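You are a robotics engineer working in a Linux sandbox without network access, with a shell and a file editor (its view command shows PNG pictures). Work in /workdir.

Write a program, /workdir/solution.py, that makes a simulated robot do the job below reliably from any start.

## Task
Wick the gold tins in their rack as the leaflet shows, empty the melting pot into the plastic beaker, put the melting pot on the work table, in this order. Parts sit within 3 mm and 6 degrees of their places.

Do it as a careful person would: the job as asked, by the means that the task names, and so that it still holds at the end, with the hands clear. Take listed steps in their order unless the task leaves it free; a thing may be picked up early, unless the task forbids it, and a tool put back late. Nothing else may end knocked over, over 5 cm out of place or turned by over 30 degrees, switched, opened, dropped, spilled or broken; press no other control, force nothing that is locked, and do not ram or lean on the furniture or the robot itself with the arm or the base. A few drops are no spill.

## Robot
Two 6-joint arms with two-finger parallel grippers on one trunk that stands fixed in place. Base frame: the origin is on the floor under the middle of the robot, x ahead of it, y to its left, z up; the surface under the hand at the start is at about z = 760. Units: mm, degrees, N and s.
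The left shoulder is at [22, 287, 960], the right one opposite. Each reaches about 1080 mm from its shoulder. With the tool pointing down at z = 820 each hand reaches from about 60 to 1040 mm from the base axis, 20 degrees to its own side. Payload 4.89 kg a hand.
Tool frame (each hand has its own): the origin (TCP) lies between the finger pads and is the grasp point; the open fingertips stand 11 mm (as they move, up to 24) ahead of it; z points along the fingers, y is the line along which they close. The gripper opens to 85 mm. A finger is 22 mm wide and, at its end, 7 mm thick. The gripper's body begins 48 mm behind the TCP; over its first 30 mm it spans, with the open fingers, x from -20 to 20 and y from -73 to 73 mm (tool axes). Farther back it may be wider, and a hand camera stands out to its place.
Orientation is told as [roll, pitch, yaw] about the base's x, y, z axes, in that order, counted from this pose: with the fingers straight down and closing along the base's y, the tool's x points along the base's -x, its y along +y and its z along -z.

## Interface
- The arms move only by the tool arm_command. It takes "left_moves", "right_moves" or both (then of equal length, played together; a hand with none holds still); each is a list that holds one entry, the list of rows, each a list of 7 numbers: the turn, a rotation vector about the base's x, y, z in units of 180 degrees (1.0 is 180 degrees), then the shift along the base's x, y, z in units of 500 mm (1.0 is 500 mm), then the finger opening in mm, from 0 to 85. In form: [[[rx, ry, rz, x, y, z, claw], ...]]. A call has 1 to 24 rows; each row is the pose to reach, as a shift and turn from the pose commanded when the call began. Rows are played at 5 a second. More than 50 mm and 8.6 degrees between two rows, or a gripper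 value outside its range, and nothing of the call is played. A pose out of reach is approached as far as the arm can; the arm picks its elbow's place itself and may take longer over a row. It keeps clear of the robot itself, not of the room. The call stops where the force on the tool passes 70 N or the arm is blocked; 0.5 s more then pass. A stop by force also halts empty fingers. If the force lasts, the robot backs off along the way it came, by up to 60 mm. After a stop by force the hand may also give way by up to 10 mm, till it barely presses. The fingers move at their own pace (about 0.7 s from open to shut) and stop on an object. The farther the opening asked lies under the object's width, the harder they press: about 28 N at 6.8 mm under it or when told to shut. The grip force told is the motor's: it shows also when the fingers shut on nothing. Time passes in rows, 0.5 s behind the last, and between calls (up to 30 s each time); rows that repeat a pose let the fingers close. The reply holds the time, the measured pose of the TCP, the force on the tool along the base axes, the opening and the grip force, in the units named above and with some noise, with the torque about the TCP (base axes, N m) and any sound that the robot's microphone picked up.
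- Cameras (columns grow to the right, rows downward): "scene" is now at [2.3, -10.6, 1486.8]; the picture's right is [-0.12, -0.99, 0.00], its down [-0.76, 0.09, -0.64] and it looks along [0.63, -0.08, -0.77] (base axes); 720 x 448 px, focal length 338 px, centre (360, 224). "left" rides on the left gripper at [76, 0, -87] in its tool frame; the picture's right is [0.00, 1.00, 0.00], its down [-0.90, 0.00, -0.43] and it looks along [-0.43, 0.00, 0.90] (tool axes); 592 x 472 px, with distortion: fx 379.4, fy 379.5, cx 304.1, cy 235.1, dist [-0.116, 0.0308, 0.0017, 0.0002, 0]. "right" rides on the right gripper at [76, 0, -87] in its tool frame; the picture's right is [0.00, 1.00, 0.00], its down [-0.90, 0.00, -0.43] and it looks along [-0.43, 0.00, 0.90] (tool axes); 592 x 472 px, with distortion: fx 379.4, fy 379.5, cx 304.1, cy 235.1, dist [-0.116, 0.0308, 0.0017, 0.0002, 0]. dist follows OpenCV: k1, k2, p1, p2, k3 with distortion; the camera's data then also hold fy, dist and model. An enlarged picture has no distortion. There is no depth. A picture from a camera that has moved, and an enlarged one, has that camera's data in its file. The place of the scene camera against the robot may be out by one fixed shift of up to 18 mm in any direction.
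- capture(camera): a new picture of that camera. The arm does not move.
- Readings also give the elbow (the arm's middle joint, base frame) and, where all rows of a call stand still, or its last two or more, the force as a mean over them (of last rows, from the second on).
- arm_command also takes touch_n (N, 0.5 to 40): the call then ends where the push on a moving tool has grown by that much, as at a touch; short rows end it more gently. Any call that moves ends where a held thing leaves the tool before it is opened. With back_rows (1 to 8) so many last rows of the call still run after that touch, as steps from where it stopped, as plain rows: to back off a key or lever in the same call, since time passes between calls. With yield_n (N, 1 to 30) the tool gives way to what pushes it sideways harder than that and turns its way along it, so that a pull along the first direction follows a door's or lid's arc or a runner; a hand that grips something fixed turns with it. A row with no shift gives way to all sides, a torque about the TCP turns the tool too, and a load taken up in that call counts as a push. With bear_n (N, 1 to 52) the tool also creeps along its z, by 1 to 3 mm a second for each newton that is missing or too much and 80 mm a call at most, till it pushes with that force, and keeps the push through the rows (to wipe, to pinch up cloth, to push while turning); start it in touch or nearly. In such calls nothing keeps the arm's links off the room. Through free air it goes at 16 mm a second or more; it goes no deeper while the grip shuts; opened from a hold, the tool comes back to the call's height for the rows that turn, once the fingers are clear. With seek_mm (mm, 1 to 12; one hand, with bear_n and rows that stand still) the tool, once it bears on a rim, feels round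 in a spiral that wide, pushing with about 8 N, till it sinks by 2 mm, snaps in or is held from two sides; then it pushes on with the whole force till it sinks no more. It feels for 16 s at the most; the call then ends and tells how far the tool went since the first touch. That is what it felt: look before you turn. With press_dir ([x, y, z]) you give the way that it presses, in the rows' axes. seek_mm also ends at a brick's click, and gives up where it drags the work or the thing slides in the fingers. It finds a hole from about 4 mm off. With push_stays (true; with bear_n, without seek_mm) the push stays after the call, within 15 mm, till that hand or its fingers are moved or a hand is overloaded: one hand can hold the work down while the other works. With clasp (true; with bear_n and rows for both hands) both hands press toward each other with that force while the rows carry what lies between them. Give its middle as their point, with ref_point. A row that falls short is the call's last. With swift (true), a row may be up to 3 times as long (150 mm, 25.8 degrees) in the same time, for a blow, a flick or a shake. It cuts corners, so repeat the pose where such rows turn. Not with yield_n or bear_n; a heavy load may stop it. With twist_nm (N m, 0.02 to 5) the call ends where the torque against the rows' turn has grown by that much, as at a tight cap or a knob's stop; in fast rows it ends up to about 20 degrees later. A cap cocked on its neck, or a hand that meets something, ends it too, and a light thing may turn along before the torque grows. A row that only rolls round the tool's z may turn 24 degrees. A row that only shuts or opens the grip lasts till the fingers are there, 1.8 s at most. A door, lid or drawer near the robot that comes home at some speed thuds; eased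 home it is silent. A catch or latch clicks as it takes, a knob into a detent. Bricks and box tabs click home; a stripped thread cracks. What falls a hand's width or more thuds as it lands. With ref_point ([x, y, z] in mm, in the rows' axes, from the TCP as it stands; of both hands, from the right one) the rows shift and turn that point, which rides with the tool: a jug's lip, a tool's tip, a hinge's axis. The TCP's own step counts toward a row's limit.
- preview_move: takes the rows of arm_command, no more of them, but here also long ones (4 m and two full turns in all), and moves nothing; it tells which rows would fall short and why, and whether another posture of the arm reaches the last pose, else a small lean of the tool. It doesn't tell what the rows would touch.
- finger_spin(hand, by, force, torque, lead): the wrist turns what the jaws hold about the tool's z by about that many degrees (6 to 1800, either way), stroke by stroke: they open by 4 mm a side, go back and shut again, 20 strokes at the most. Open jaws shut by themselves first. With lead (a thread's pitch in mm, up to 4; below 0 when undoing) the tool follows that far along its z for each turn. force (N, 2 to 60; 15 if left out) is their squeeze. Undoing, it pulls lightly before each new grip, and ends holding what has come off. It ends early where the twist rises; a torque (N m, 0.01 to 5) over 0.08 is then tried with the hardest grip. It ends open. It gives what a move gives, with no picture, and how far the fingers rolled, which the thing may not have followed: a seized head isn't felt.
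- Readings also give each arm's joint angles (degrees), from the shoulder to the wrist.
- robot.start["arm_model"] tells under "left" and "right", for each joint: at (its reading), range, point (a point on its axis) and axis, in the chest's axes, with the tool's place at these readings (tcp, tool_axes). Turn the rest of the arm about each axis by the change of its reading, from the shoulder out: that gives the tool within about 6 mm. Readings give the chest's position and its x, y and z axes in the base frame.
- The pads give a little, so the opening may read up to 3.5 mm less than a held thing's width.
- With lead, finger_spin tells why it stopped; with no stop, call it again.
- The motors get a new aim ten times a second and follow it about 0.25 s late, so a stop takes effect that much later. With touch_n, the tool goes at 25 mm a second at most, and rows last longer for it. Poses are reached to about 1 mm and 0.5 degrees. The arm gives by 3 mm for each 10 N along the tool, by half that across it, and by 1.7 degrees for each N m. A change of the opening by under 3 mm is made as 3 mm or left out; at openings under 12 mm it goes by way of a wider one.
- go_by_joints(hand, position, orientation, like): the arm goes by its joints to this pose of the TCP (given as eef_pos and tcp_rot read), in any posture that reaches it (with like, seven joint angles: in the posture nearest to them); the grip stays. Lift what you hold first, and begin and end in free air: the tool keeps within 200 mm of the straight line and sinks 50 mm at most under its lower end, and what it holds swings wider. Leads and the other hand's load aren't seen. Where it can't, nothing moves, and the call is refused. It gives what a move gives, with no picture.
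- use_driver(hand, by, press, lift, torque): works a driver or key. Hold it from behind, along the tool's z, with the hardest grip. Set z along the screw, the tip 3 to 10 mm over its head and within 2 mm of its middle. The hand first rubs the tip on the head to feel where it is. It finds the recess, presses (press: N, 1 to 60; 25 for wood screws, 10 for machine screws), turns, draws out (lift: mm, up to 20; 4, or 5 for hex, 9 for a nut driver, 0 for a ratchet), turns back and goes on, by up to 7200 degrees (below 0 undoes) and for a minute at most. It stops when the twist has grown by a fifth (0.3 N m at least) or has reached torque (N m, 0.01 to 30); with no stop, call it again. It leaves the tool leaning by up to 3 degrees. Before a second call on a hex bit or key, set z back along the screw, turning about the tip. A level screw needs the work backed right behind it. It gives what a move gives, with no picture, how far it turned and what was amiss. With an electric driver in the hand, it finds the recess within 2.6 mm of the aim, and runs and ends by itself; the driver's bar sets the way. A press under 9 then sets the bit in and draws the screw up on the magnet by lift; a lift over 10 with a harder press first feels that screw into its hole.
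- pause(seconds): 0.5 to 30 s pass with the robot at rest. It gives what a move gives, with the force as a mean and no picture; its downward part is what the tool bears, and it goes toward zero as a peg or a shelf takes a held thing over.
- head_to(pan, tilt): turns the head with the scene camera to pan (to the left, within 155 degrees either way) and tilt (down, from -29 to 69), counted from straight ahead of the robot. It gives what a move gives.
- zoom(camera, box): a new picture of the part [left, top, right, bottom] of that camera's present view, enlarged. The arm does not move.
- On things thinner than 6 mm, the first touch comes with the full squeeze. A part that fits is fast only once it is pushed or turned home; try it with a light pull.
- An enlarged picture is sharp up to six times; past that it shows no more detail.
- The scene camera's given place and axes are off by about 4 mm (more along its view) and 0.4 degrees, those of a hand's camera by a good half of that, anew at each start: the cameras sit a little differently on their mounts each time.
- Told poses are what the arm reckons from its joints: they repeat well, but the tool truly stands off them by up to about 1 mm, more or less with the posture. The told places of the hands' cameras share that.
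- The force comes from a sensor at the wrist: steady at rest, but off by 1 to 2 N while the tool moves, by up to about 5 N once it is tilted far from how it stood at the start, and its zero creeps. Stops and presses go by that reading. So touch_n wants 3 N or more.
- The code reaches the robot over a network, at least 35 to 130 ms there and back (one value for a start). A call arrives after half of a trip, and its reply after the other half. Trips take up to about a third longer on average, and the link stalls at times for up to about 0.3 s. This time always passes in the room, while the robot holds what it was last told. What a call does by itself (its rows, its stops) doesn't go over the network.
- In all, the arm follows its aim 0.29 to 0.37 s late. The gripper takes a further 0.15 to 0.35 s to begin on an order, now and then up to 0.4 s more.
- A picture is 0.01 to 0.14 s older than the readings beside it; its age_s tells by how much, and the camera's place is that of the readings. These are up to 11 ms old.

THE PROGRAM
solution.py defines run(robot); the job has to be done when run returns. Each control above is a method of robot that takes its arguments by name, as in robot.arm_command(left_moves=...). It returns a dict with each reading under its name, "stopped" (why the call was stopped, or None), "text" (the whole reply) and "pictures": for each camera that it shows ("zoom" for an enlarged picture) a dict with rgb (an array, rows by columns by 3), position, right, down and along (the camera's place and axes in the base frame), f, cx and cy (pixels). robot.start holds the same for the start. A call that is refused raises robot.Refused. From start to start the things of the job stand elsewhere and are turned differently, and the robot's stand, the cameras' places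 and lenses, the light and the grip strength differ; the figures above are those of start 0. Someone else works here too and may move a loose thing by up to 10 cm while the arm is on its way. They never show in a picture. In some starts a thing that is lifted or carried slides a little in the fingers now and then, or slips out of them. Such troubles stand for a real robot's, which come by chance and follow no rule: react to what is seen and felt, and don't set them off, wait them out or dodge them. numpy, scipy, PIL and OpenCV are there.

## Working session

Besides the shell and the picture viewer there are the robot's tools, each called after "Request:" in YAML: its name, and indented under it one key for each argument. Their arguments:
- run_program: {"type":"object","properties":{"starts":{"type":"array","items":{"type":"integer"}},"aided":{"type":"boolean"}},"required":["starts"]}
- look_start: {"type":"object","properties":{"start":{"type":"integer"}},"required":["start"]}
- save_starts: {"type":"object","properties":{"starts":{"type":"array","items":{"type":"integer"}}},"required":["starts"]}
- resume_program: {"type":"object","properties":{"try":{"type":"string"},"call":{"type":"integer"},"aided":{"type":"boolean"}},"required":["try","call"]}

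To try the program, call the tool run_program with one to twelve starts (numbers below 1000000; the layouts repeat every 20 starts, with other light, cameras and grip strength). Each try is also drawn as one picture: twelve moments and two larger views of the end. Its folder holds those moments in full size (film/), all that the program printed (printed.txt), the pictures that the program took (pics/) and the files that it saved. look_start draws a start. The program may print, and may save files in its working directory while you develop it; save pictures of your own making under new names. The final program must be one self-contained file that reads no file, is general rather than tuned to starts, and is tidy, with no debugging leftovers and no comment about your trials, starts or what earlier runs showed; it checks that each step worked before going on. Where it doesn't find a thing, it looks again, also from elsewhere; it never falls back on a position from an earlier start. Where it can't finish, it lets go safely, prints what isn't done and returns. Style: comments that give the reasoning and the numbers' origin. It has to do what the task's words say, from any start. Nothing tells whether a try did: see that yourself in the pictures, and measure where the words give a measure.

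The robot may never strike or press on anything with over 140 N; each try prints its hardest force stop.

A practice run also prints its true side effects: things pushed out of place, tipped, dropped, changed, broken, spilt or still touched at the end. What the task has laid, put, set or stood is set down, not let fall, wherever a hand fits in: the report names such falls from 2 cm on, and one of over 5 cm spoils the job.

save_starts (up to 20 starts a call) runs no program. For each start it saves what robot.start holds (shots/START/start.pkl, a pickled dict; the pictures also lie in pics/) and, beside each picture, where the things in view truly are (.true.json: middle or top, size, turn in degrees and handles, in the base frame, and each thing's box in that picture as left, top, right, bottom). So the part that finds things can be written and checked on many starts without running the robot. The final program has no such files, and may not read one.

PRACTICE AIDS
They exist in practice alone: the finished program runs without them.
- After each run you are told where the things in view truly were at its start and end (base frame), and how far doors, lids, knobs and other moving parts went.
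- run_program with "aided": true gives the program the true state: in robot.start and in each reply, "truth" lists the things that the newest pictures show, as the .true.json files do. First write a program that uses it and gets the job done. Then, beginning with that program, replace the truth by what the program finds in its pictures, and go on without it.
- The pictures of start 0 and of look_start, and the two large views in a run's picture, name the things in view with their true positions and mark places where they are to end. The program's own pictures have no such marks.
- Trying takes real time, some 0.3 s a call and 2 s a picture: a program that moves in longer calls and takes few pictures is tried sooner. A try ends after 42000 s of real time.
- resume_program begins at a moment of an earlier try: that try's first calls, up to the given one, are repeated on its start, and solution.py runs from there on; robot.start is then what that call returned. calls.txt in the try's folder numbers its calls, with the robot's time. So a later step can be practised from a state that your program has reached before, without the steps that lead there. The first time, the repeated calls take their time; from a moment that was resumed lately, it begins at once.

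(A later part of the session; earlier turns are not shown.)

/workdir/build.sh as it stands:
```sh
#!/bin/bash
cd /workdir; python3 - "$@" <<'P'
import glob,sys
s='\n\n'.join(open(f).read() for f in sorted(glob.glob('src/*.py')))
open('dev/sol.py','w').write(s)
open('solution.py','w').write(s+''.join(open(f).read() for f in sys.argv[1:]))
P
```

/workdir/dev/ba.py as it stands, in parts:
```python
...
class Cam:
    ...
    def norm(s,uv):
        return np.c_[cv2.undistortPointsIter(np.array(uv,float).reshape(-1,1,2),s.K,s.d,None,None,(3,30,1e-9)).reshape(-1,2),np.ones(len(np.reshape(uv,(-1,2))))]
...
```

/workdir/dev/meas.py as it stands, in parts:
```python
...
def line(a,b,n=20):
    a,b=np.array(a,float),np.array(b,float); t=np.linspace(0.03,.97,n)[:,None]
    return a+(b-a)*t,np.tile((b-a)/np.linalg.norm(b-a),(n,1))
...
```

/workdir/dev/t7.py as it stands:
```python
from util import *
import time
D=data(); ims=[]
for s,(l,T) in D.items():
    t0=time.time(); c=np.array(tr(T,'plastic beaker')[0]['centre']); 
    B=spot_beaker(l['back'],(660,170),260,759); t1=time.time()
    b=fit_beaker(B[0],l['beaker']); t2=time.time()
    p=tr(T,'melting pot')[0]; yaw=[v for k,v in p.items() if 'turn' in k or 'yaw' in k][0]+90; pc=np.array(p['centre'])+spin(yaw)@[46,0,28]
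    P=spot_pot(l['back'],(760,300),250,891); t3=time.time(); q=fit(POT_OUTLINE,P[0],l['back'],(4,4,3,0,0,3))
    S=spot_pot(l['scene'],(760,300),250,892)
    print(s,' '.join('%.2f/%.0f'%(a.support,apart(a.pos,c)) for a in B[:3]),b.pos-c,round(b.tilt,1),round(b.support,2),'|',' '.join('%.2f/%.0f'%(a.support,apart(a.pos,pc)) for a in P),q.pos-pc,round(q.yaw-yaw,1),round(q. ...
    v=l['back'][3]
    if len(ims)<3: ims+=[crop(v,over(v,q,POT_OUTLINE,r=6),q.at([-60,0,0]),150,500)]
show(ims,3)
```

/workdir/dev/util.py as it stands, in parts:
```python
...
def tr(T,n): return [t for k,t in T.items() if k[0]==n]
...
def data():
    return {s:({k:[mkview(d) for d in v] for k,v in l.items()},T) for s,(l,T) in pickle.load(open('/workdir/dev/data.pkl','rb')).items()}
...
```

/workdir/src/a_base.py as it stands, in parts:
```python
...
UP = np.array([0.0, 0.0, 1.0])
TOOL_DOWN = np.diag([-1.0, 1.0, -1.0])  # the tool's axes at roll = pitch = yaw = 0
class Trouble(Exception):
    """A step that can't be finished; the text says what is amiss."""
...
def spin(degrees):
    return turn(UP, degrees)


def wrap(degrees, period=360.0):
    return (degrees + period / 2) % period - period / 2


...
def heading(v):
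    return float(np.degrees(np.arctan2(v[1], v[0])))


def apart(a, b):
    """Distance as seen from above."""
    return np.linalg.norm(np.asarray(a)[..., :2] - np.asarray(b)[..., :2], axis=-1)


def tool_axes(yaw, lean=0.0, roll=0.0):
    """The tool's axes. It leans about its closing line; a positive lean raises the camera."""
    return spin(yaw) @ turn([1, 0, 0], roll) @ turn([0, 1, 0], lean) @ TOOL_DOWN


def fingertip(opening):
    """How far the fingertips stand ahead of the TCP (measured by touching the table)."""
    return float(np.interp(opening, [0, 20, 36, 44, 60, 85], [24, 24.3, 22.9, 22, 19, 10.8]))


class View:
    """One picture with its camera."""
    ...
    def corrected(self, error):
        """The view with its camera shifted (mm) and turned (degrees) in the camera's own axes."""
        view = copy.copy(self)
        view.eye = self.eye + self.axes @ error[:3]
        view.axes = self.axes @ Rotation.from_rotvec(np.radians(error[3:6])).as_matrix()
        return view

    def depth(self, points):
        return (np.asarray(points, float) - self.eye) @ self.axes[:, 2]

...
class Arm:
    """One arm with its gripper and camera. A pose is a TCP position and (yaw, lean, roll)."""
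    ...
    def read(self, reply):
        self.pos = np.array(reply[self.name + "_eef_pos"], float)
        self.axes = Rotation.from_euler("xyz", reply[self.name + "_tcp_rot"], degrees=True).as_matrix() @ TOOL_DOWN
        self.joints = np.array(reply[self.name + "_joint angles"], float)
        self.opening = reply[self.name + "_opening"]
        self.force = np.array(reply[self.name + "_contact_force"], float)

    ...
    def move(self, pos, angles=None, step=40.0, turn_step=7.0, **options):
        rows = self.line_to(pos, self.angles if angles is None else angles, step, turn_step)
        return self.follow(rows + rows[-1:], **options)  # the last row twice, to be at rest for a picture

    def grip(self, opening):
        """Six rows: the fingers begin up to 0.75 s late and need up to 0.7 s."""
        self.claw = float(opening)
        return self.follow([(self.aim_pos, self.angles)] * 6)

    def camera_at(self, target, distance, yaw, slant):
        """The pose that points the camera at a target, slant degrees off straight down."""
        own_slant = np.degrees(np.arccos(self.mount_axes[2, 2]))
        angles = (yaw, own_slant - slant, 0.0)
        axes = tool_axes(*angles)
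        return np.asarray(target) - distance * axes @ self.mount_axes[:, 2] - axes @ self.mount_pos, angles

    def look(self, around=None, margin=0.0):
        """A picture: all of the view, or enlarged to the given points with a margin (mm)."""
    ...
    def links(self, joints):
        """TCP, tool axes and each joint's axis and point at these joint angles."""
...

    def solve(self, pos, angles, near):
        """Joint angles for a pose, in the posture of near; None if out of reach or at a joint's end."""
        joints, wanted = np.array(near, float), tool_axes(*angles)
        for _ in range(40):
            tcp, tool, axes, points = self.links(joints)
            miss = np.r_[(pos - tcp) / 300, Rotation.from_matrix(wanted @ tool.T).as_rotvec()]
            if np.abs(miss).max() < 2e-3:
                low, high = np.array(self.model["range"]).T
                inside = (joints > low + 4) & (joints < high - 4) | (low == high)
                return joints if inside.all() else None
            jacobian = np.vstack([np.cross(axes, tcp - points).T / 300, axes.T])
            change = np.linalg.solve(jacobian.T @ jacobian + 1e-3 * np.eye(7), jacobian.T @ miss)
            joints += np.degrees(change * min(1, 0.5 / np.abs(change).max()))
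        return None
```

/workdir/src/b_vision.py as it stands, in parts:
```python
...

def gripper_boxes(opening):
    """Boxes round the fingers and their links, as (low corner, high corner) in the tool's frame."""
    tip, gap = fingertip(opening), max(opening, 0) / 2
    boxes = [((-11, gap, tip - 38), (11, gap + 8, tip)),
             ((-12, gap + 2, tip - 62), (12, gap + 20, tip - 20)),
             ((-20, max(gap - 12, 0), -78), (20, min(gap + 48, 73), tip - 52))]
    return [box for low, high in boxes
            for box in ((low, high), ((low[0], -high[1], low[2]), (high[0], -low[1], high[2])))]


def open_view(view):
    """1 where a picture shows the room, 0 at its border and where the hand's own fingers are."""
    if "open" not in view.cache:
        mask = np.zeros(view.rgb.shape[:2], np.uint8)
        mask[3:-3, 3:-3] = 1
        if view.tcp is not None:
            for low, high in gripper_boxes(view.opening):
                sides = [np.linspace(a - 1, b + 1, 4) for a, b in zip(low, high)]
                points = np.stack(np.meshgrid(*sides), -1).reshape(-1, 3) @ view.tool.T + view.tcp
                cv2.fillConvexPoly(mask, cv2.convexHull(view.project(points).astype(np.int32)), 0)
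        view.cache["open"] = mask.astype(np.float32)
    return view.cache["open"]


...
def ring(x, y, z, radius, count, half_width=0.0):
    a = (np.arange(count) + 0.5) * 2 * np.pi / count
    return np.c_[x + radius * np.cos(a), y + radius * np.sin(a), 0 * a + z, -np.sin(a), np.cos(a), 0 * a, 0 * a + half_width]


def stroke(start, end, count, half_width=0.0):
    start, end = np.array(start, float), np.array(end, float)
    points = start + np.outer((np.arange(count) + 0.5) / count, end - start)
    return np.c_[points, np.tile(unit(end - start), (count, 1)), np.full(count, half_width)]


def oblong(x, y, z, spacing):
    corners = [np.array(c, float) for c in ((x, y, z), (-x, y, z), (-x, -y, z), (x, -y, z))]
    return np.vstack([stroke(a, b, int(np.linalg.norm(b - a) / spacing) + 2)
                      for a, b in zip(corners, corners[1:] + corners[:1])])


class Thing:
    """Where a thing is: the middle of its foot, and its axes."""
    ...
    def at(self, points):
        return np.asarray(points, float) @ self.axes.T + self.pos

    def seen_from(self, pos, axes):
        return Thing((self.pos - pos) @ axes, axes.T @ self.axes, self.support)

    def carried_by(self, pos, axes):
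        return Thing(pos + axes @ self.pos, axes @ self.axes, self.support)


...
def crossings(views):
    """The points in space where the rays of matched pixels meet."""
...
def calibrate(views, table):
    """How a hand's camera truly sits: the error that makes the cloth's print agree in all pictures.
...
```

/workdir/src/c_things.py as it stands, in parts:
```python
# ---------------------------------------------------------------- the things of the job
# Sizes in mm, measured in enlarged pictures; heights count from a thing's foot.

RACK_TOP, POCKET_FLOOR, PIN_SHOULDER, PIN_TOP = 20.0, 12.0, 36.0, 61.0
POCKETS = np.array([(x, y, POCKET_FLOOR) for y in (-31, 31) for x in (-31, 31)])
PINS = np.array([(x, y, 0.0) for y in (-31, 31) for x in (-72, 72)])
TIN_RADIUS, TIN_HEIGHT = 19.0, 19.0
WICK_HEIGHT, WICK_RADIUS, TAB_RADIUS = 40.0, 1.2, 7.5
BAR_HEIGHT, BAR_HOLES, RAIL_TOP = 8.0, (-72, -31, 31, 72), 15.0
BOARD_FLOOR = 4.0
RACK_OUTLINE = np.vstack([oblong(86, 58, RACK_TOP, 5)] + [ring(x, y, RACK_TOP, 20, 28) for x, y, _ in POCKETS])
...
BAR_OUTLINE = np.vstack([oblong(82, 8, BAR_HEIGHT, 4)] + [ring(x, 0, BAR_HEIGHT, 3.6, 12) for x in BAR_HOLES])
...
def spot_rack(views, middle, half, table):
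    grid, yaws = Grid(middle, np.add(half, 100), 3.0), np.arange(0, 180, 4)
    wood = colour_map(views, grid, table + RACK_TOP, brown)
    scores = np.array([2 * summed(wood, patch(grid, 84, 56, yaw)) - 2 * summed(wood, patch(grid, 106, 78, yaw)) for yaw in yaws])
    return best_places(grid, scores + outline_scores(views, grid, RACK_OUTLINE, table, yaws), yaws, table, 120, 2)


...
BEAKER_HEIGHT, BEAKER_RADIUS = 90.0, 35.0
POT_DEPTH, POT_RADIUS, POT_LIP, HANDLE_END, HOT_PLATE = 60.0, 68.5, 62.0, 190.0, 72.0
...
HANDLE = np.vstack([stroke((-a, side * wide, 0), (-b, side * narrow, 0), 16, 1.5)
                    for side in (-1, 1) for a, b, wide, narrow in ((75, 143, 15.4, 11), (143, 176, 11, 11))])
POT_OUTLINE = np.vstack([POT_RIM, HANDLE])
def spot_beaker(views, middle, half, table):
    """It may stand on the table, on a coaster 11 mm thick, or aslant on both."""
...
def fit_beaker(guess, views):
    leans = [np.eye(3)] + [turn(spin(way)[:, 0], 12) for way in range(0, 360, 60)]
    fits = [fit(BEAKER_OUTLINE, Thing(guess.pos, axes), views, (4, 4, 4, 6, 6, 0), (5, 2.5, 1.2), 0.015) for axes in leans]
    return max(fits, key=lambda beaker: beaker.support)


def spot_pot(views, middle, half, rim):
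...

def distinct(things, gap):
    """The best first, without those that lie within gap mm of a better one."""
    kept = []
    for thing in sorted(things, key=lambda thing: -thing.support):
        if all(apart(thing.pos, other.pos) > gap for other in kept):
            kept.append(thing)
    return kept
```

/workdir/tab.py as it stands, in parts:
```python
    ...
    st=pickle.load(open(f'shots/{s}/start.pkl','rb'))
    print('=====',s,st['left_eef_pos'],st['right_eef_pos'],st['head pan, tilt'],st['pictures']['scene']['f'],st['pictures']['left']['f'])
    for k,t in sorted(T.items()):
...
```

View /workdir/pics/m.png

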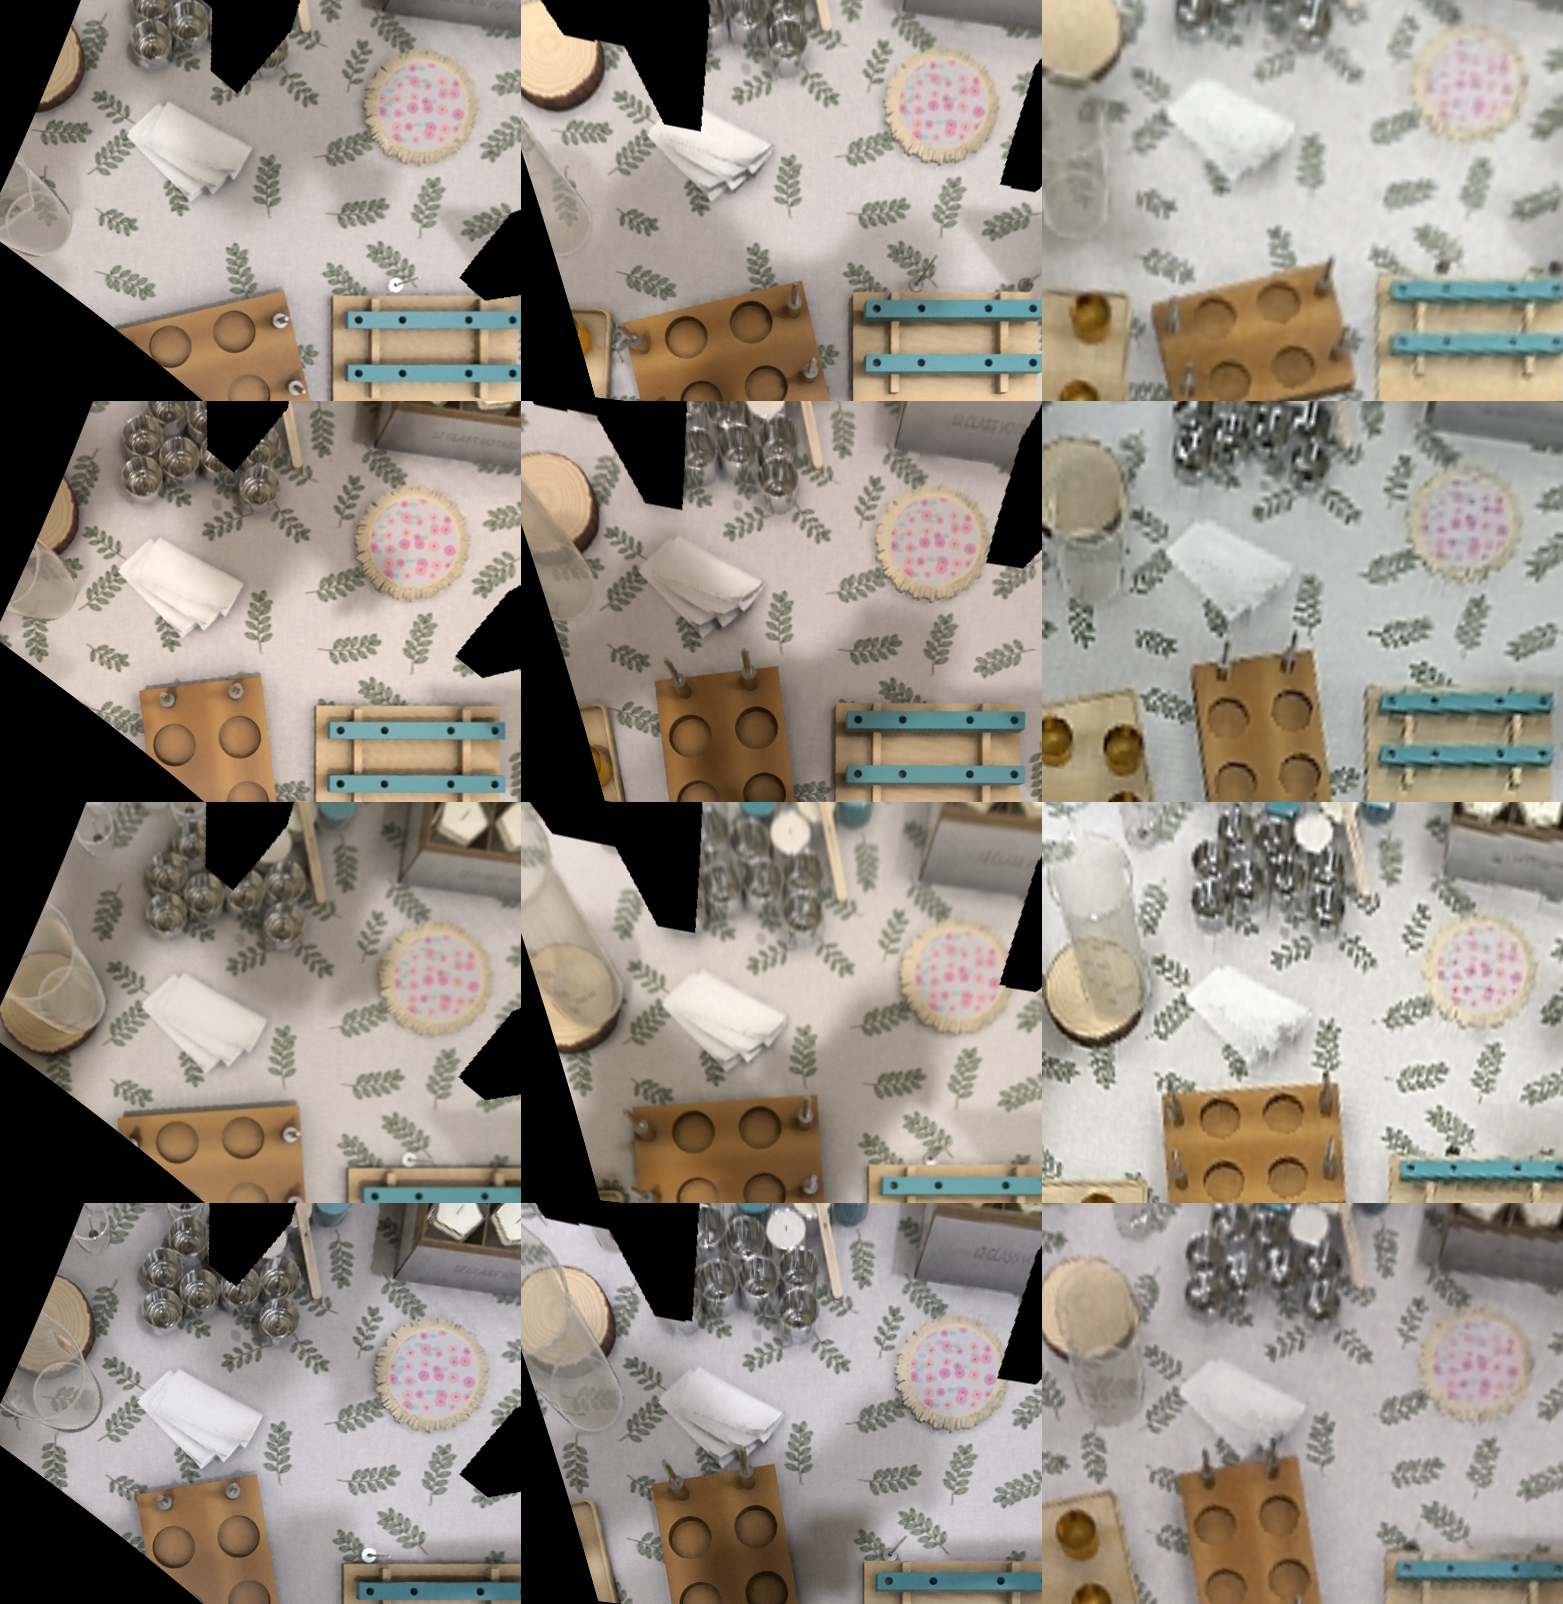

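```bash
cd /workdir
python3 - <<'E'
s=open('src/a_base.py').read()
s=s.replace('''def fingertip(''','''def tool_angles(axes, near_yaw):
    yaw, roll, lean = Rotation.from_matrix(axes @ TOOL_DOWN).as_euler("ZXY", degrees=True)
    return np.array([near_yaw + wrap(yaw - near_yaw), lean, roll])


def fingertip(''')
s=s.replace('''    def depth(self, points):''','''    def in_hand(self):
        """The view of a hand's camera, told in the tool's frame."""
        view = copy.copy(self)
        view.eye, view.axes = (self.eye - self.tcp) @ self.tool, self.tool.T @ self.axes
        view.tcp, view.tool = np.zeros(3), np.eye(3)
        return view

    def depth(self, points):''')
s=s.replace('''        self.force = np.array(''','''        self.squeeze = reply[self.name + "_grip_force"]
        self.force = np.array(''')
s=s.replace('''    def grip(self, opening):''','''    def settle(self, pos, angles):
        """A move that is corrected by the readings, as friction leaves the arm about 0.5 mm off its aim."""
        stopped = self.move(pos, angles, step=20.0)
        for _ in range(3):
            if stopped or apart(self.pos, pos) < 0.3 and np.abs(self.axes - tool_axes(*angles)).max() < 0.004:
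                break
            self.aim_pos, self.aim_axes = self.pos, self.axes
            stopped = self.move(pos, angles)
        return stopped

    def grip(self, opening):''')
i=s.index('    def solve(')
s=s[:i]+'''    def solve(self, pos, angles, near=None):
        """Joint angles for a pose, in the present posture or that of near; None if the arm can't."""
        joints, wanted = np.array(self.joints if near is None else near, float), tool_axes(*angles)
        if near is None:  # the wrist has to unwind the long way where the yaw asks for it
            joints[6] += (angles[0] - self.angles[0]) * np.sign(self.links(joints)[2][6, 2])
'''+s[s.index('        for _ in range(40):',i):]
open('src/a_base.py','w').write(s)

s=open('src/b_vision.py').read()
i=s.index('def gripper_boxes'); j=s.index('def open_view')
s=s[:i]+'''def finger_boxes(opening):
    """Boxes round the fingers and their links, as (low corner, high corner) in the tool's frame."""
    tip, gap = fingertip(opening), max(opening, 0) / 2
    boxes = [((-11, gap, tip - 38), (11, gap + 7, tip)),
             ((-11, gap + 5, tip - 42), (11, gap + 14, tip - 6)),
             ((-18, gap + 2, tip - 60), (18, gap + 34, tip - 39)),
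             ((-20, max(gap - 12, 0), -92), (20, 74, tip - 60))]
    return [box for low, high in boxes
            for box in ((low, high), ((low[0], -high[1], low[2]), (high[0], -low[1], high[2])))]


'''+s[j:]
s=s.replace('gripper_boxes','finger_boxes').replace('np.linspace(a - 1, b + 1, 4)','np.linspace(a - 0.7, b + 0.7, 4)')
open('src/b_vision.py','w').write(s)

s=open('src/c_things.py').read()
s=s.replace('''def distinct(''','''def find_leaflet(views, table):
    """The leaflet's easel, from the points of its print, which lie on a plane that leans back by 30 degrees.

    It is told by the left end of its front foot, with x to its back.
    """
    points = crossings(views) - table * UP
    points = points[(points[:, 2] > 30) & (points[:, 2] < 275)]
    best = np.zeros((0, 3)), 0
    for yaw in np.arange(-45, 45, 0.5):
        feet = points @ spin(yaw) - np.outer(points[:, 2], [np.tan(np.radians(30)), 0, 0])
        alike = np.abs(feet[:, :1] - feet[:, 0]) < 2.5
        if len(feet) and alike.sum(1).max() > len(best[0]):
            best = feet[alike[alike.sum(1).argmax()]], yaw
    feet, yaw = best
    if len(feet) < 60:
        return None
    # The print ends 15 mm inside the edge; the last few points may be strays.
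    return Thing(spin(yaw) @ [np.median(feet[:, 0]), np.sort(feet[:, 1])[-4] + 18, table], spin(yaw))


def distinct(''')
open('src/c_things.py','w').write(s)
E
cat > src/d_room.py <<'E'
# ---------------------------------------------------------------- keeping clear
# An obstacle is an array of balls (x, y, z, radius). Big or tippy things get a margin in their radius.

HAND_BOXES = [((-53, -39, -200), (39, 39, -80)), ((38, -17, -126), (102, 17, -80))]  # the gripper's base; the camera


def balls(thing, outlines, radius):
    points = thing.at(np.vstack(outlines)[:, :3])
    return np.c_[points, np.full(len(points), radius)]


def leaflet_balls(leaflet):
    """A tent 420 mm long: the board up to its top, 265 mm high, and the strut behind it."""
    return balls(leaflet, [stroke((foot, y, 0), (156, y, 268), 26) for foot in (0, 193) for y in np.arange(0, -421, -15)], 14)


def beaker_balls(beaker):
    return balls(beaker, [ring(0, 0, -z, BEAKER_RADIUS + 7 * (z == 0), 30) for z in range(0, 90, 10)], 10)


def pot_balls(pot, radius=10):
    """The bowl with its spouts, the handle, and the hook across from it."""
    return balls(pot, [ring(0, 0, -z, r, 48) for z, r in ((0, 73), (15, 60), (30, 56), (45, 52), (56, 42))]
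                 + [HANDLE, ring(11 - HANDLE_END, 0, 0, 11, 8), stroke((70, 0, 0), (100, 0, -10), 4)], radius)


def pin_balls(rack):
    return np.vstack([balls(rack, [stroke(pin + low * UP, pin + high * UP, 6) for pin in PINS], radius)
                      for low, high, radius in ((RACK_TOP, PIN_SHOULDER - 3, 6.5), (PIN_SHOULDER, PIN_TOP, 3))])


def clearance(arm, pos, angles, opening, obstacles, load=None, near=None):
    """The least gap (mm) between the obstacles and the hand, its load (a box in the tool's frame), the wrist
    and the forearm. Minus infinity where the arm can't take the pose."""
    joints = arm.solve(pos, angles, near)
    if joints is None:
        return -np.inf
    axes = tool_axes(*angles)
    gaps = [100.0]
    close = obstacles[np.linalg.norm(obstacles[:, :3] - pos, axis=1) < 300]
    if len(close):
        local = (close[:, :3] - pos) @ axes
        for low, high in finger_boxes(opening) + HAND_BOXES + ([] if load is None else [load]):
            gaps.append((np.linalg.norm(local - np.clip(local, low, high), axis=1) - close[:, 3]).min())
    # The links are tubes of 42 mm radius; the wrist's last two axes cross 242 mm behind the TCP.
    elbow, forearm, wrist = arm.links(joints)[3][3:6]
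    cross = pos - 242 * axes[:, 2]
    tubes = [(elbow, forearm), (forearm - 0.2 * (wrist - forearm), wrist), (wrist - 0.15 * (cross - wrist), cross),
             (cross - 20 * axes[:, 2], cross + 60 * axes[:, 2])]
    for start, end in tubes if len(obstacles) else []:
        share = np.clip((obstacles[:, :3] - start) @ (end - start) / ((end - start) ** 2).sum(), 0, 1)
        gaps.append((np.linalg.norm(obstacles[:, :3] - start - np.outer(share, end - start), axis=1) - obstacles[:, 3]).min() - 42)
    return float(min(gaps))


def route(arm, pos, angles, obstacles, load=None):
    """The stops of a clear way to a pose: straight if it can be, else over a higher level, turning on
    the way, first or last. None if there is no such way."""
    start, begin = arm.aim_pos, arm.angles
    pos, angles = np.array(pos, float), np.array(angles, float)
    opening = max(arm.opening, arm.claw)

    def gap(at, turned):
        return clearance(arm, at, turned, opening, obstacles, load)

    def clear(stops):
        for (a, from_angles), (b, to_angles) in zip([(start, begin)] + stops, stops):
            count = int(np.linalg.norm(b - a) / 20 + np.abs(to_angles - from_angles).sum() / 10) + 2
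            if any(gap(a + t * (b - a), from_angles + t * (to_angles - from_angles)) < wanted
                   for t in np.linspace(0, 1, count)[1:]):
                return False
        return True

    wanted = max(min(8.0, gap(start, begin) - 1, gap(pos, angles) - 1), -8.0)
    ways = [[(pos, angles)], [(start, angles), (pos, angles)], [(pos, begin), (pos, angles)]]
    for level in max(start[2], pos[2]) + np.array([0, 40, 100, 200]):
        above_start, above_end = np.r_[start[:2], level], np.r_[pos[:2], level]
        ways += [[(above_start, begin)] + middle + [(above_end, angles), (pos, angles)]
                 for middle in ([], [(above_start, angles)], [(above_end, begin)])]
    return next(filter(clear, ways), None)
E
cat > src/e_job.py <<'E'
# ---------------------------------------------------------------- the job

class Kind:
    """How a kind of part is seen and held."""

    def __init__(self, name, outline, half_size, spot, least_score, wide, shut, grip_height, is_round):
        self.name, self.outline, self.spot, self.least_score = name, outline, spot, least_score
        self.half_size, self.is_round = np.array(half_size, float), is_round
        self.wide, self.shut = wide, shut  # the openings to come down with and to hold with
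        self.grip_height = grip_height  # of the fingertips over the part's foot

    def corners(self, thing):
        return thing.at((np.array(list(itertools.product((-1, 1), (-1, 1), (0, 2))))) * self.half_size)

    def balls(self, thing):
        if self is WICK:
            return balls(thing, [stroke((0, 0, 0), (0, 0, WICK_HEIGHT), 10)], 4)
        top = 2 * self.half_size[2]
        return balls(thing, [ring(0, 0, top, TIN_RADIUS, 30) if self.is_round else oblong(*self.half_size[:2], top, 4)], 0)


# A tin is foil: the jaws are asked for just 2 mm under its width. They take its upper 8 mm, as it sinks
# 8 mm into the rack. A wick is taken by its top, so the fingers stay over the tin and hide little of the tab.
TIN = Kind("tin", tin_outline, (TIN_RADIUS, TIN_RADIUS, TIN_HEIGHT / 2), spot_tins, 0.7, 52, 36, 11, True)
WICK = Kind("wick", wick_outline, (TAB_RADIUS, TAB_RADIUS, WICK_HEIGHT / 2), spot_wicks, 0.4, 18, 0, 27, True)
BAR = Kind("bar", BAR_OUTLINE, (82, 8, BAR_HEIGHT / 2), spot_bars, 0.7, 30, 10, 0.5, False)

TABLE = 760.0  # the task's figure; each arm's own reckoning comes with its camera's calibration
HOVER = 70.0  # the hand camera's axis meets the tool's this far ahead of the TCP


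class Job:
    def __init__(self, robot):
        self.robot = robot
        self.left, self.right = Arm(robot, "left"), Arm(robot, "right")
        self.table = {self.left: TABLE, self.right: TABLE}
        self.rack = self.beaker = self.pot = self.leaflet = None
        self.loose = {TIN: [], WICK: [], BAR: []}  # parts that wait
        self.placed = {TIN: {}, WICK: {}, BAR: {}}  # by seat, in the rack's frame
        self.store = {}  # where each kind of part was found
        self.held = {self.left: None, self.right: None}  # (kind, its pose in the tool's frame)

    # ------------------------------------------------------------ moving

    def obstacles(self, *without):
        found = [np.zeros((0, 4))]
        for thing, shape in ((self.leaflet, leaflet_balls), (self.beaker, beaker_balls), (self.pot, pot_balls), (self.rack, pin_balls)):
            if thing is not None and thing not in without:
                found.append(shape(thing))
        if self.rack is not None and "rack's edge" not in without:
            found.append(balls(self.rack, [oblong(86, 58, RACK_TOP, 5)], 0))
        for kind in self.loose:
            found += [kind.balls(thing) for thing in self.loose[kind] if thing not in without]
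            found += [kind.balls(thing.carried_by(self.rack.pos, self.rack.axes))
                      for thing in self.placed[kind].values() if thing not in without]
        return np.vstack(found)

    def load(self, arm):
        if self.held[arm] is None:
            return None
        corners = self.held[arm][0].corners(self.held[arm][1])
        return corners.min(0), corners.max(0)

    def travel(self, arm, pos, angles, *without):
        """Goes by a clear way. Returns why it didn't get there, or None."""
        stops = route(arm, pos, angles, self.obstacles(*without), self.load(arm))
        if stops is None:
            return "no clear way"
        for stop, turned in stops:
            if np.linalg.norm(stop - arm.aim_pos) + np.abs(turned - arm.angles).sum() > 0.01:
                stopped = arm.move(stop, turned)
                if stopped:
                    return stopped
        return None

    def park(self, arm):
        """High up at its own side, out of the scene camera's view of the table and of the other arm's way."""
        arm.claw = 85.0
        side = 1 if arm is self.left else -1
        return self.travel(arm, (430, 440 * side, TABLE + 420), (0, 0, 0))

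    def views_of(self, arm, target, stands, margin=None):
        """Pictures of a place from stands (distance, yaw, slant); those without room for the arm are left out."""
        views = []
        for stand in stands:
            pos, angles = arm.camera_at(target, *stand)
            if clearance(arm, pos, angles, arm.claw, self.obstacles()) > 8 and not self.travel(arm, pos, angles):
                views.append(arm.look() if margin is None else arm.look(target, margin))
        return views

    # ------------------------------------------------------------ finding things

    def overview(self):
        """Rough places from the scene camera, with the head turned further to each side if need be."""
        pan, tilt = self.robot.start["head pan, tilt"]
        for arm in (self.left, self.right):
            self.park(arm)
        for shift in (0, 25, -25):
            if shift:
                self.robot.head_to(pan=pan + shift, tilt=tilt)
            views = [View(self.robot.capture(camera="scene")["pictures"]["scene"])]
            middle, half = (550, 0), (300, 520)  # what the hands can reach of the table
            rack = spot_rack(views, middle, half, TABLE)[0]
            if self.rack is None and rack.support > 0.72:
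                self.rack = rack
            for kind, foot, count in ((TIN, BOARD_FLOOR, 4), (BAR, RAIL_TOP, 2)):
                things = [t for t in kind.spot(views, middle, half, TABLE + foot)[:count] if t.support > kind.least_score]
                if things and kind not in self.store:
                    self.store[kind] = np.mean([thing.pos for thing in things], 0)
            if self.rack is not None and len(self.store) == 2:
                self.store[WICK] = self.store[BAR] - [30, 0, 0]  # the wicks stand round the bars' board
                return spot_pot(views, (720, 250), 280, TABLE + HOT_PLATE + POT_DEPTH)
        raise Trouble("the rack, the tins and the bars aren't all in sight")

    def calibrated(self, arm, views):
        result = calibrate(views, TABLE)
        if result is None:
            raise Trouble(f"the {arm.name} camera sees too little of the cloth to measure with")
        arm.camera_error, self.table[arm] = result
        return [view.corrected(arm.camera_error) for view in views]

    def survey_left(self, pots):
        """The left hand's camera measures itself, the tins, the pot and the beaker, all from well above them."""
        arm, tins = self.left, self.store[TIN]
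        between = (tins + pots[0].pos) / 2 * [1, 1, 0] + [20, -30, TABLE + 60]
        back = self.views_of(arm, between + [0, 100, 0], [(420, 0, 15)])
        back += self.views_of(arm, between, [(400, 40, 38), (420, 0, 25), (400, -40, 38)])
        views = self.calibrated(arm, back + self.views_of(arm, tins, [(340, -60, 30), (300, 0, 20), (330, 70, 15)]))
        self.note(TIN, views[len(back):], tins, 160)
        self.find_pot(views[:len(back)], between)
        self.find_beaker(views[:len(back)], between)

    def find_pot(self, views, middle):
        arm, rim = self.left, self.table[self.left] + HOT_PLATE + POT_DEPTH
        for shift in ((0, 0, 0), (100, 150, 0), (100, -100, 0), None):
            for guess in spot_pot(views, middle, 300, rim)[:2] if views else []:
                pot = fit(POT_OUTLINE, guess, views, (4, 4, 3, 0, 0, 3))
                if guess.support > 0.55 and pot.support > 0.4:
                    self.pot = pot
                    return
            if shift is not None:
                views = self.views_of(arm, np.r_[middle[:2], rim] + shift, [(330, 25, 25), (330, -25, 25)])
        raise Trouble("the melting pot isn't in sight")

    def find_beaker(self, views, middle):
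        """The clear beaker shows only by its faint rim, so each likely place is looked at closely."""
        arm, table = self.left, self.table[self.left]
        for shift in ((0, 0, 0), (0, 120, 0), (0, -120, 0), None):
            guesses = spot_beaker(views, middle, 280, table) if views else []
            for guess in [g for g in guesses if g.support > 0.35 and apart(g.pos, self.pot.pos) > 95][:2]:
                close = self.views_of(arm, guess.pos - 30 * UP, [(300, -35, 30), (300, 35, 30)], 75)
                beaker = fit_beaker(guess, close) if close else None
                if beaker is not None and beaker.support > 0.42:
                    self.beaker = beaker
                    return
            if shift is not None:
                views = self.views_of(arm, np.r_[middle[:2], table + 60] + shift, [(380, 40, 35), (360, 0, 20), (380, -40, 35)])
        raise Trouble("the beaker isn't in sight")

    def survey_right(self):
        """The right hand's camera measures the leaflet first, from above its top, as the wrist works close to it."""
        arm, board = self.right, self.store[WICK] * [1, 1, 0] + TABLE * UP
        views = []
        for shift in ((60, -230, 130), (60, -330, 160), (160, -200, 160)):
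            for along, stand in ((-50, (400, -30, 30)), (0, (400, -50, 45)), (60, (400, -75, 40))):
                views += self.views_of(arm, board + shift + [along, 0, 0], [stand])
            self.leaflet = find_leaflet(views, TABLE)
            if self.leaflet is not None:
                break
        else:
            raise Trouble("the leaflet isn't in sight, so the right arm can't keep clear of it")
        close = self.views_of(arm, board, [(330, -130, 35), (330, -90, 42), (330, -45, 42), (300, 0, 25)])
        views = self.calibrated(arm, views + close)
        self.leaflet = find_leaflet(views[:-len(close)], self.table[arm]) or self.leaflet
        self.note(BAR, views[-len(close):], board, 160)
        self.note(WICK, views[-len(close):], board, 160)

    def note(self, kind, views, middle, half):
        """Renews the list of the parts of a kind that wait."""
        table = self.table[self.left if kind is TIN else self.right]
        foot = table + {TIN: BOARD_FLOOR, WICK: 1.0, BAR: RAIL_TOP}[kind]
        found = []
        for guess in kind.spot(views, middle, half, foot):
            on_rack = (np.abs((guess.pos - self.rack.pos) @ self.rack.axes)[:2] < (88, 60)).all()
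            if guess.support > kind.least_score and not on_rack:
                thing = fit(kind.outline, guess, views, (3, 3, 3, 0, 0, 0 if kind.is_round else 3))
                found.append(Thing(thing.pos, thing.axes, guess.support))
        self.loose[kind] = distinct(found, 12)

    def search(self, arm, kind, middle):
        arm.claw = 85.0
        middle = np.r_[middle[:2], self.table[arm]]
        stands = [(330, yaw, slant) for yaw, slant in ((-100, 38), (-50, 38), (0, 25), (60, 20))]
        views = self.views_of(arm, middle, stands)
        if views:
            self.note(kind, views, middle, 200)

    def measure_rack(self, arm):
        view = arm.look()
        rack = fit(RACK_OUTLINE, self.rack, [view], (4, 4, 2, 0, 0, 4), (3, 1.5, 0.8))
        if rack.support < 0.55:
            for guess in spot_rack([view], self.rack.pos, 110, self.table[arm]):
                guess.axes = spin(self.rack.yaw + wrap(guess.yaw - self.rack.yaw, 180))
                rack = max(rack, fit(RACK_OUTLINE, guess, [view], (5, 5, 2, 0, 0, 5), (5, 2.5, 1.2, 0.8)), key=lambda r: r.support)
        if rack.support < 0.4:
            return False
        self.rack = rack
        return True

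    # ------------------------------------------------------------ handling parts

    def grasp_pose(self, kind, thing, angles):
        axes = tool_axes(*angles)
        tips = thing.pos + UP * (kind.grip_height + 11 * abs(axes[2, 0]))  # a leaning fingertip has a lower corner
        return tips - fingertip(kind.shut) * axes[:, 2]

    def plan_grasp(self, arm, kind, thing):
        """The yaw and lean with the most room, upright and near the present yaw if that has enough."""
        yaws = np.arange(-195, 196, 15) if kind.is_round else thing.yaw + np.arange(-360, 361, 180)
        obstacles, best = self.obstacles(thing), (-np.inf, None, 0)
        for lean in (0, 12, -12, 24, -24):
            for yaw in sorted(yaws, key=lambda yaw: abs(yaw - arm.angles[0])):
                angles, cost = (yaw, lean, 0), 0.2 * abs(lean) + 0.01 * abs(yaw - arm.angles[0])
                if 10 - cost > best[0]:
                    pos = self.grasp_pose(kind, thing, angles)
                    gap = min(clearance(arm, pos + shift, angles, kind.wide, obstacles)
                              for shift in (0, -HOVER * tool_axes(*angles)[:, 2], HOVER * UP))
                    best = max(best, (min(gap, 10) - cost, angles, gap), key=lambda plan: plan[0])
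        return best[1] if best[2] > 0.5 else None

    def close_look(self, arm, kind, thing):
        """The part as the hovering hand sees it, or None if it isn't there any more."""
        view = arm.look(kind.corners(thing), 10)
        seen = fit(kind.outline, thing, [view], (3, 3, 1.5, 0, 0, 0 if kind.is_round else 3))
        return seen if seen.support > 0.6 else None

    def in_hand(self, arm):
        """Measures the held part anew, as it may have slid. False if it has gone."""
        kind, held = self.held[arm]
        view = arm.look(kind.corners(held.carried_by(arm.pos, arm.axes)), 8).in_hand()
        seen = fit(kind.outline, held, [view], (3, 1, 3, 1, 5, 0 if kind.is_round else 2))
        self.held[arm] = (kind, seen) if seen.support > 0.5 else None
        return self.held[arm] is not None

    def fetch(self, arm, kind):
        """Takes one part of a kind and lifts it."""
        for attempt in range(8):
            if not self.loose[kind]:
                self.search(arm, kind, self.store[kind])
                continue
            thing = self.loose[kind][0]
            angles = self.plan_grasp(arm, kind, thing)
            if angles is None:
                self.loose[kind] = self.loose[kind][1:] + [thing]
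                continue
            arm.claw = kind.wide
            if self.travel(arm, self.grasp_pose(kind, thing, angles) - HOVER * tool_axes(*angles)[:, 2], angles):
                continue
            seen = self.close_look(arm, kind, thing)
            if seen is None:
                self.search(arm, kind, thing.pos)
                continue
            if not kind.is_round:
                angles = (angles[0] + wrap(seen.yaw - thing.yaw, 180), angles[1], 0)
            pos = self.grasp_pose(kind, seen, angles)
            arm.settle(pos - 30 * tool_axes(*angles)[:, 2], angles)
            blocked = arm.move(pos, step=4.0, touch_n=4.0)
            if not blocked:
                arm.grip(kind.shut)
                held = seen.seen_from(arm.pos, arm.axes)
                held.pos[1] = 0  # the pads have centred it
                self.held[arm] = kind, held
            self.loose[kind].remove(thing)
            arm.move(pos + HOVER * UP, step=20.0)
            if not blocked and self.in_hand(arm):
                return
            self.search(arm, kind, thing.pos)
        raise Trouble(f"no {kind.name} could be picked up")

    def seat_pose(self, arm, seat, yaw):
        """The tool's pose that puts the held part upright on a seat of the rack, with the tool near this yaw."""
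        kind, held = self.held[arm]
        axes = spin(yaw - tool_angles(held.axes.T, 0)[0]) @ held.axes.T
        if not kind.is_round:
            axes = spin(wrap(self.rack.yaw - heading(axes @ held.axes[:, 0]), 180)) @ axes
        return self.rack.at(seat) - axes @ held.pos, tool_angles(axes, yaw)

    def put(self, arm, seat, entry):
        """Sets the held part on a seat; entry is the height over the seat from which it has to be in line."""
        kind = self.held[arm][0]
        obstacles, plans = self.obstacles("rack's edge", *self.placed[TIN].values() if kind is BAR else ()), []
        for yaw in np.arange(-195, 196, 15):
            pos, angles = self.seat_pose(arm, seat, yaw)
            gap = min(clearance(arm, pos + lift * UP, angles, kind.wide, obstacles) for lift in (0, HOVER))
            plans.append((min(gap, 10) - 0.01 * abs(angles[0] - arm.angles[0]), angles[0]))
        yaw = max(plans)[1]
        above = PIN_TOP + 14 - seat[2]
        for attempt in range(4):
            pos, angles = self.seat_pose(arm, seat, yaw)
            self.travel(arm, pos + above * UP, angles)
            if not self.measure_rack(arm):
                raise Trouble("the rack isn't in sight")
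            if not self.in_hand(arm):
                return False
            pos, angles = self.seat_pose(arm, seat, yaw)
            if apart(pos, arm.pos) > 12:
                continue
            arm.settle(pos + (entry + 4) * UP, angles)
            touched = arm.move(pos - 4 * UP, step=1.5, touch_n=3.0)
            print("  put", kind.name, touched, (arm.pos - pos).round(2), arm.force)
            if arm.pos[2] < pos[2] + 2:
                arm.grip(arm.opening + 8 if kind is not WICK else kind.wide)
                self.placed[kind][tuple(seat)] = Thing(seat)
                self.held[arm] = None
                arm.move(arm.pos + HOVER * UP, step=20.0)
                return True
            arm.move(arm.pos + (pos[2] + above - arm.pos[2]) * UP, step=10.0)
        raise Trouble(f"the {kind.name} won't go into its place")

    def fill(self, arm, kind, seats, entry):
        for seat in seats:
            for attempt in range(4):
                self.fetch(arm, kind)
                if self.put(arm, seat, entry):
                    break


def run(robot):
    job = Job(robot)
    job.survey_left(job.overview())
    job.fill(job.left, TIN, POCKETS, RACK_TOP - POCKET_FLOOR)
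    job.park(job.left)
    job.survey_right()
    job.fill(job.right, WICK, POCKETS + 0.5 * UP, TIN_HEIGHT)
    job.fill(job.right, BAR, np.array([(0, y, PIN_SHOULDER) for y in (-31, 31)]), PIN_TOP - PIN_SHOULDER)
    job.park(job.right)
E
cat > dev/log.py <<'E'


# ---- dev logging
import pickle as _pk, sys as _sys, traceback as _tb
_LOG=[]; _run=run; _fit=fit; _out=open('dev.txt','w')
def _p(*a): print(*a,file=_out,flush=True)
print0=print
def _vd(v): return {k:x for k,x in v.__dict__.items() if k!='cache'}
_T=[0]
def fit(outline,guess,views,*a,**k):
    r=_fit(outline,guess,views,*a,**k); who=_sys._getframe(1).f_code.co_name
    name=outline.__name__ if callable(outline) else next((n for n,x in globals().items() if x is outline),'?')
    _LOG.append((who,name,[_vd(v) for v in views],guess.__dict__.copy(),r.__dict__.copy()))
    if who!='<listcomp>': _p(len(_LOG)-1,'t%.0f'%_T[0],who,name,r.pos.round(2),'d',(r.pos-guess.pos).round(2),'rot',np.degrees(Rotation.from_matrix(r.axes@guess.axes.T).as_rotvec()).round(1),'s%.2f'%r.support)
    return r
class _P:
    def __init__(s,r): s.r=r; s.n=0
    def __getattr__(s,n):
        f=getattr(s.r,n)
        if n in('start','Refused'): return f
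        def g(**k):
            r=f(**k); s.n+=1; _T[0]=r.get('time',_T[0])
            if r.get('stopped') and 'touch' not in r['stopped'][:40]: _p('   call',s.n,'t%.0f'%_T[0],'STOP',r['stopped'][:200])
            snd=[l for l in r.get('text','').split('\n') if 'sound' in l.lower() or 'hear' in l.lower()]
            if snd: _p('   call',s.n,snd)
            return r
        return g
def run(robot):
    global print
    P=_P(robot)
    def print(*a,**k):
        if 'file' in k: return print0(*a,**k)
        _p('   call',P.n,*a)
        if not str(a[0]).startswith(' '): print0(*a)
    try: _run(P)
    except Exception: _p(_tb.format_exc()); print0(_tb.format_exc()[-300:])
    _pk.dump(_LOG,open('fits.pkl','wb'))
E
./build.sh dev/log.py; cd dev; python3 - <<'E'
from util import *
import time
D=data()
for s,(l,T) in D.items():
    t=time.time(); f=find_leaflet(l['leaf'],760); c=np.array(tr(T,'wicking leaflet')[0]['centre']); print(s,((f.pos-c)@f.axes),round(f.yaw,1),round(time.time()-t,1))
E
```

```text
22 [ -99.82  212.95 -133.  ] -4.5 0.6
26 [-100.49  216.08 -133.  ] -0.5 0.3
24 [ -98.62  216.75 -133.  ] -8.5 0.4
25 [ -99.97  216.06 -133.  ] 0.0 0.4
27 [ -99.38  215.11 -133.  ] -2.0 0.4
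29 [ -99.24  214.72 -133.  ] -0.5 0.4
32 [ -99.21  212.15 -133.  ] 1.5 0.4
33 [-101.01  213.22 -133.  ] 2.0 0.5
35 [-100.41  216.06 -133.  ] 4.0 0.4
37 [ -99.33  211.13 -133.  ] 0.0 0.5
```

Request:
run_program:
  starts: [0]
  aided: true

```text
start 0: the program ran to its end; ended at 362 s after 200 calls; force stops 0; side effects: none; picture: runs/013_start0/film.png
truly, at the start (base frame, mm): wicking rack middle [471.0, -126.0, 790.0], turned 137.0 degrees; gold tealight tin middle [491.0, 116.0, 773.0], turned -90.0 degrees; gold tealight tin middle [512.0, 23.0, 773.0], turned -125.0 degrees; gold tealight tin middle [432.0, 132.0, 773.0], turned -157.0 degrees; gold tealight tin middle [419.0, 44.0, 773.0], turned -90.0 degrees; tabbed wick middle [540.0, -317.0, 780.0], turned -88.0 degrees; tabbed wick middle [359.0, -425.0, 780.0], turned -7.0 degrees; tabbed wick middle [362.0, -381.0, 780.0], turned 40.0 degrees; tabbed wick middle [360.0, -296.0, 780.0], turned 105.0 degrees; wick bar middle [455.0, -335.0, 779.0], turned -90.0 degrees; wick bar middle [505.0, -335.0, 779.0], turned -90.0 degrees; melting pot middle [760.0, 220.0, 864.0], turned -110.0 degrees; plastic beaker middle [740.0, 40.0, 816.0], turned 63.0 degrees; work table top [765.0, -422.0, 760.0], turned -90.0 degrees; tin board middle [455.0, 80.0, 764.0], turned -90.0 degrees; wicking leaflet middle [526.0, -664.0, 893.0], turned -81.0 degrees
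truly, at the end (base frame, mm): wicking rack middle [471.0, -126.0, 790.0], turned 137.0 degrees; gold tealight tin middle [469.0, -52.0, 789.0], turned -73.0 degrees; gold tealight tin middle [467.0, -87.0, 792.0], turned -150.0 degrees; gold tealight tin middle [514.0, -124.0, 781.0], turned 168.0 degrees; gold tealight tin middle [473.0, -171.0, 781.0], turned -105.0 degrees; tabbed wick middle [540.0, -317.0, 780.0], turned -88.0 degrees; tabbed wick middle [359.0, -425.0, 780.0], turned -7.0 degrees; tabbed wick middle [362.0, -381.0, 780.0], turned 40.0 degrees; tabbed wick middle [360.0, -296.0, 780.0], turned 105.0 degrees; wick bar middle [455.0, -335.0, 779.0], turned -90.0 degrees; wick bar middle [505.0, -335.0, 779.0], turned -90.0 degrees; melting pot middle [760.0, 220.0, 864.0], turned -110.0 degrees; plastic beaker middle [740.0, 40.0, 816.0], turned 63.0 degrees; work table top [765.0, -422.0, 760.0], turned -90.0 degrees; tin board middle [455.0, 79.0, 764.0], turned -90.0 degrees; paper tissue middle [673.0, -87.0, 762.0], its own corners [[695.0, -42.0, 760.0], [691.0, -41.0, 761.0], [690.0, -41.0, 761.0], [694.0, -43.0, 762.0]], 29% lying open
truly, parts that move: heat dial turns from 0 (shut) to 180 (open) degrees: 0 at the start, 0 to 0 on the way, 0 at the end; power strip switch turns from -12 (shut) to 12 (open) degrees: 12 at the start, 12 to 12 on the way, 12 at the end

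    ~~~~~~~~^^^^^^^^^^^^^^^^^^^^^^^^^^^^^^^^^^^^^^^^^^^^^^^^^
  File "solution.py", line 1152, in fill
    self.fetch(arm, kind)
    ~~~~~~~~~~^^^^^^^^^^^
  File "solution.py", line 1107, in fetch
    raise Trouble(f"no {kind.name} could be picked up")
<run_path>.Trouble: no tin could be picked up
```

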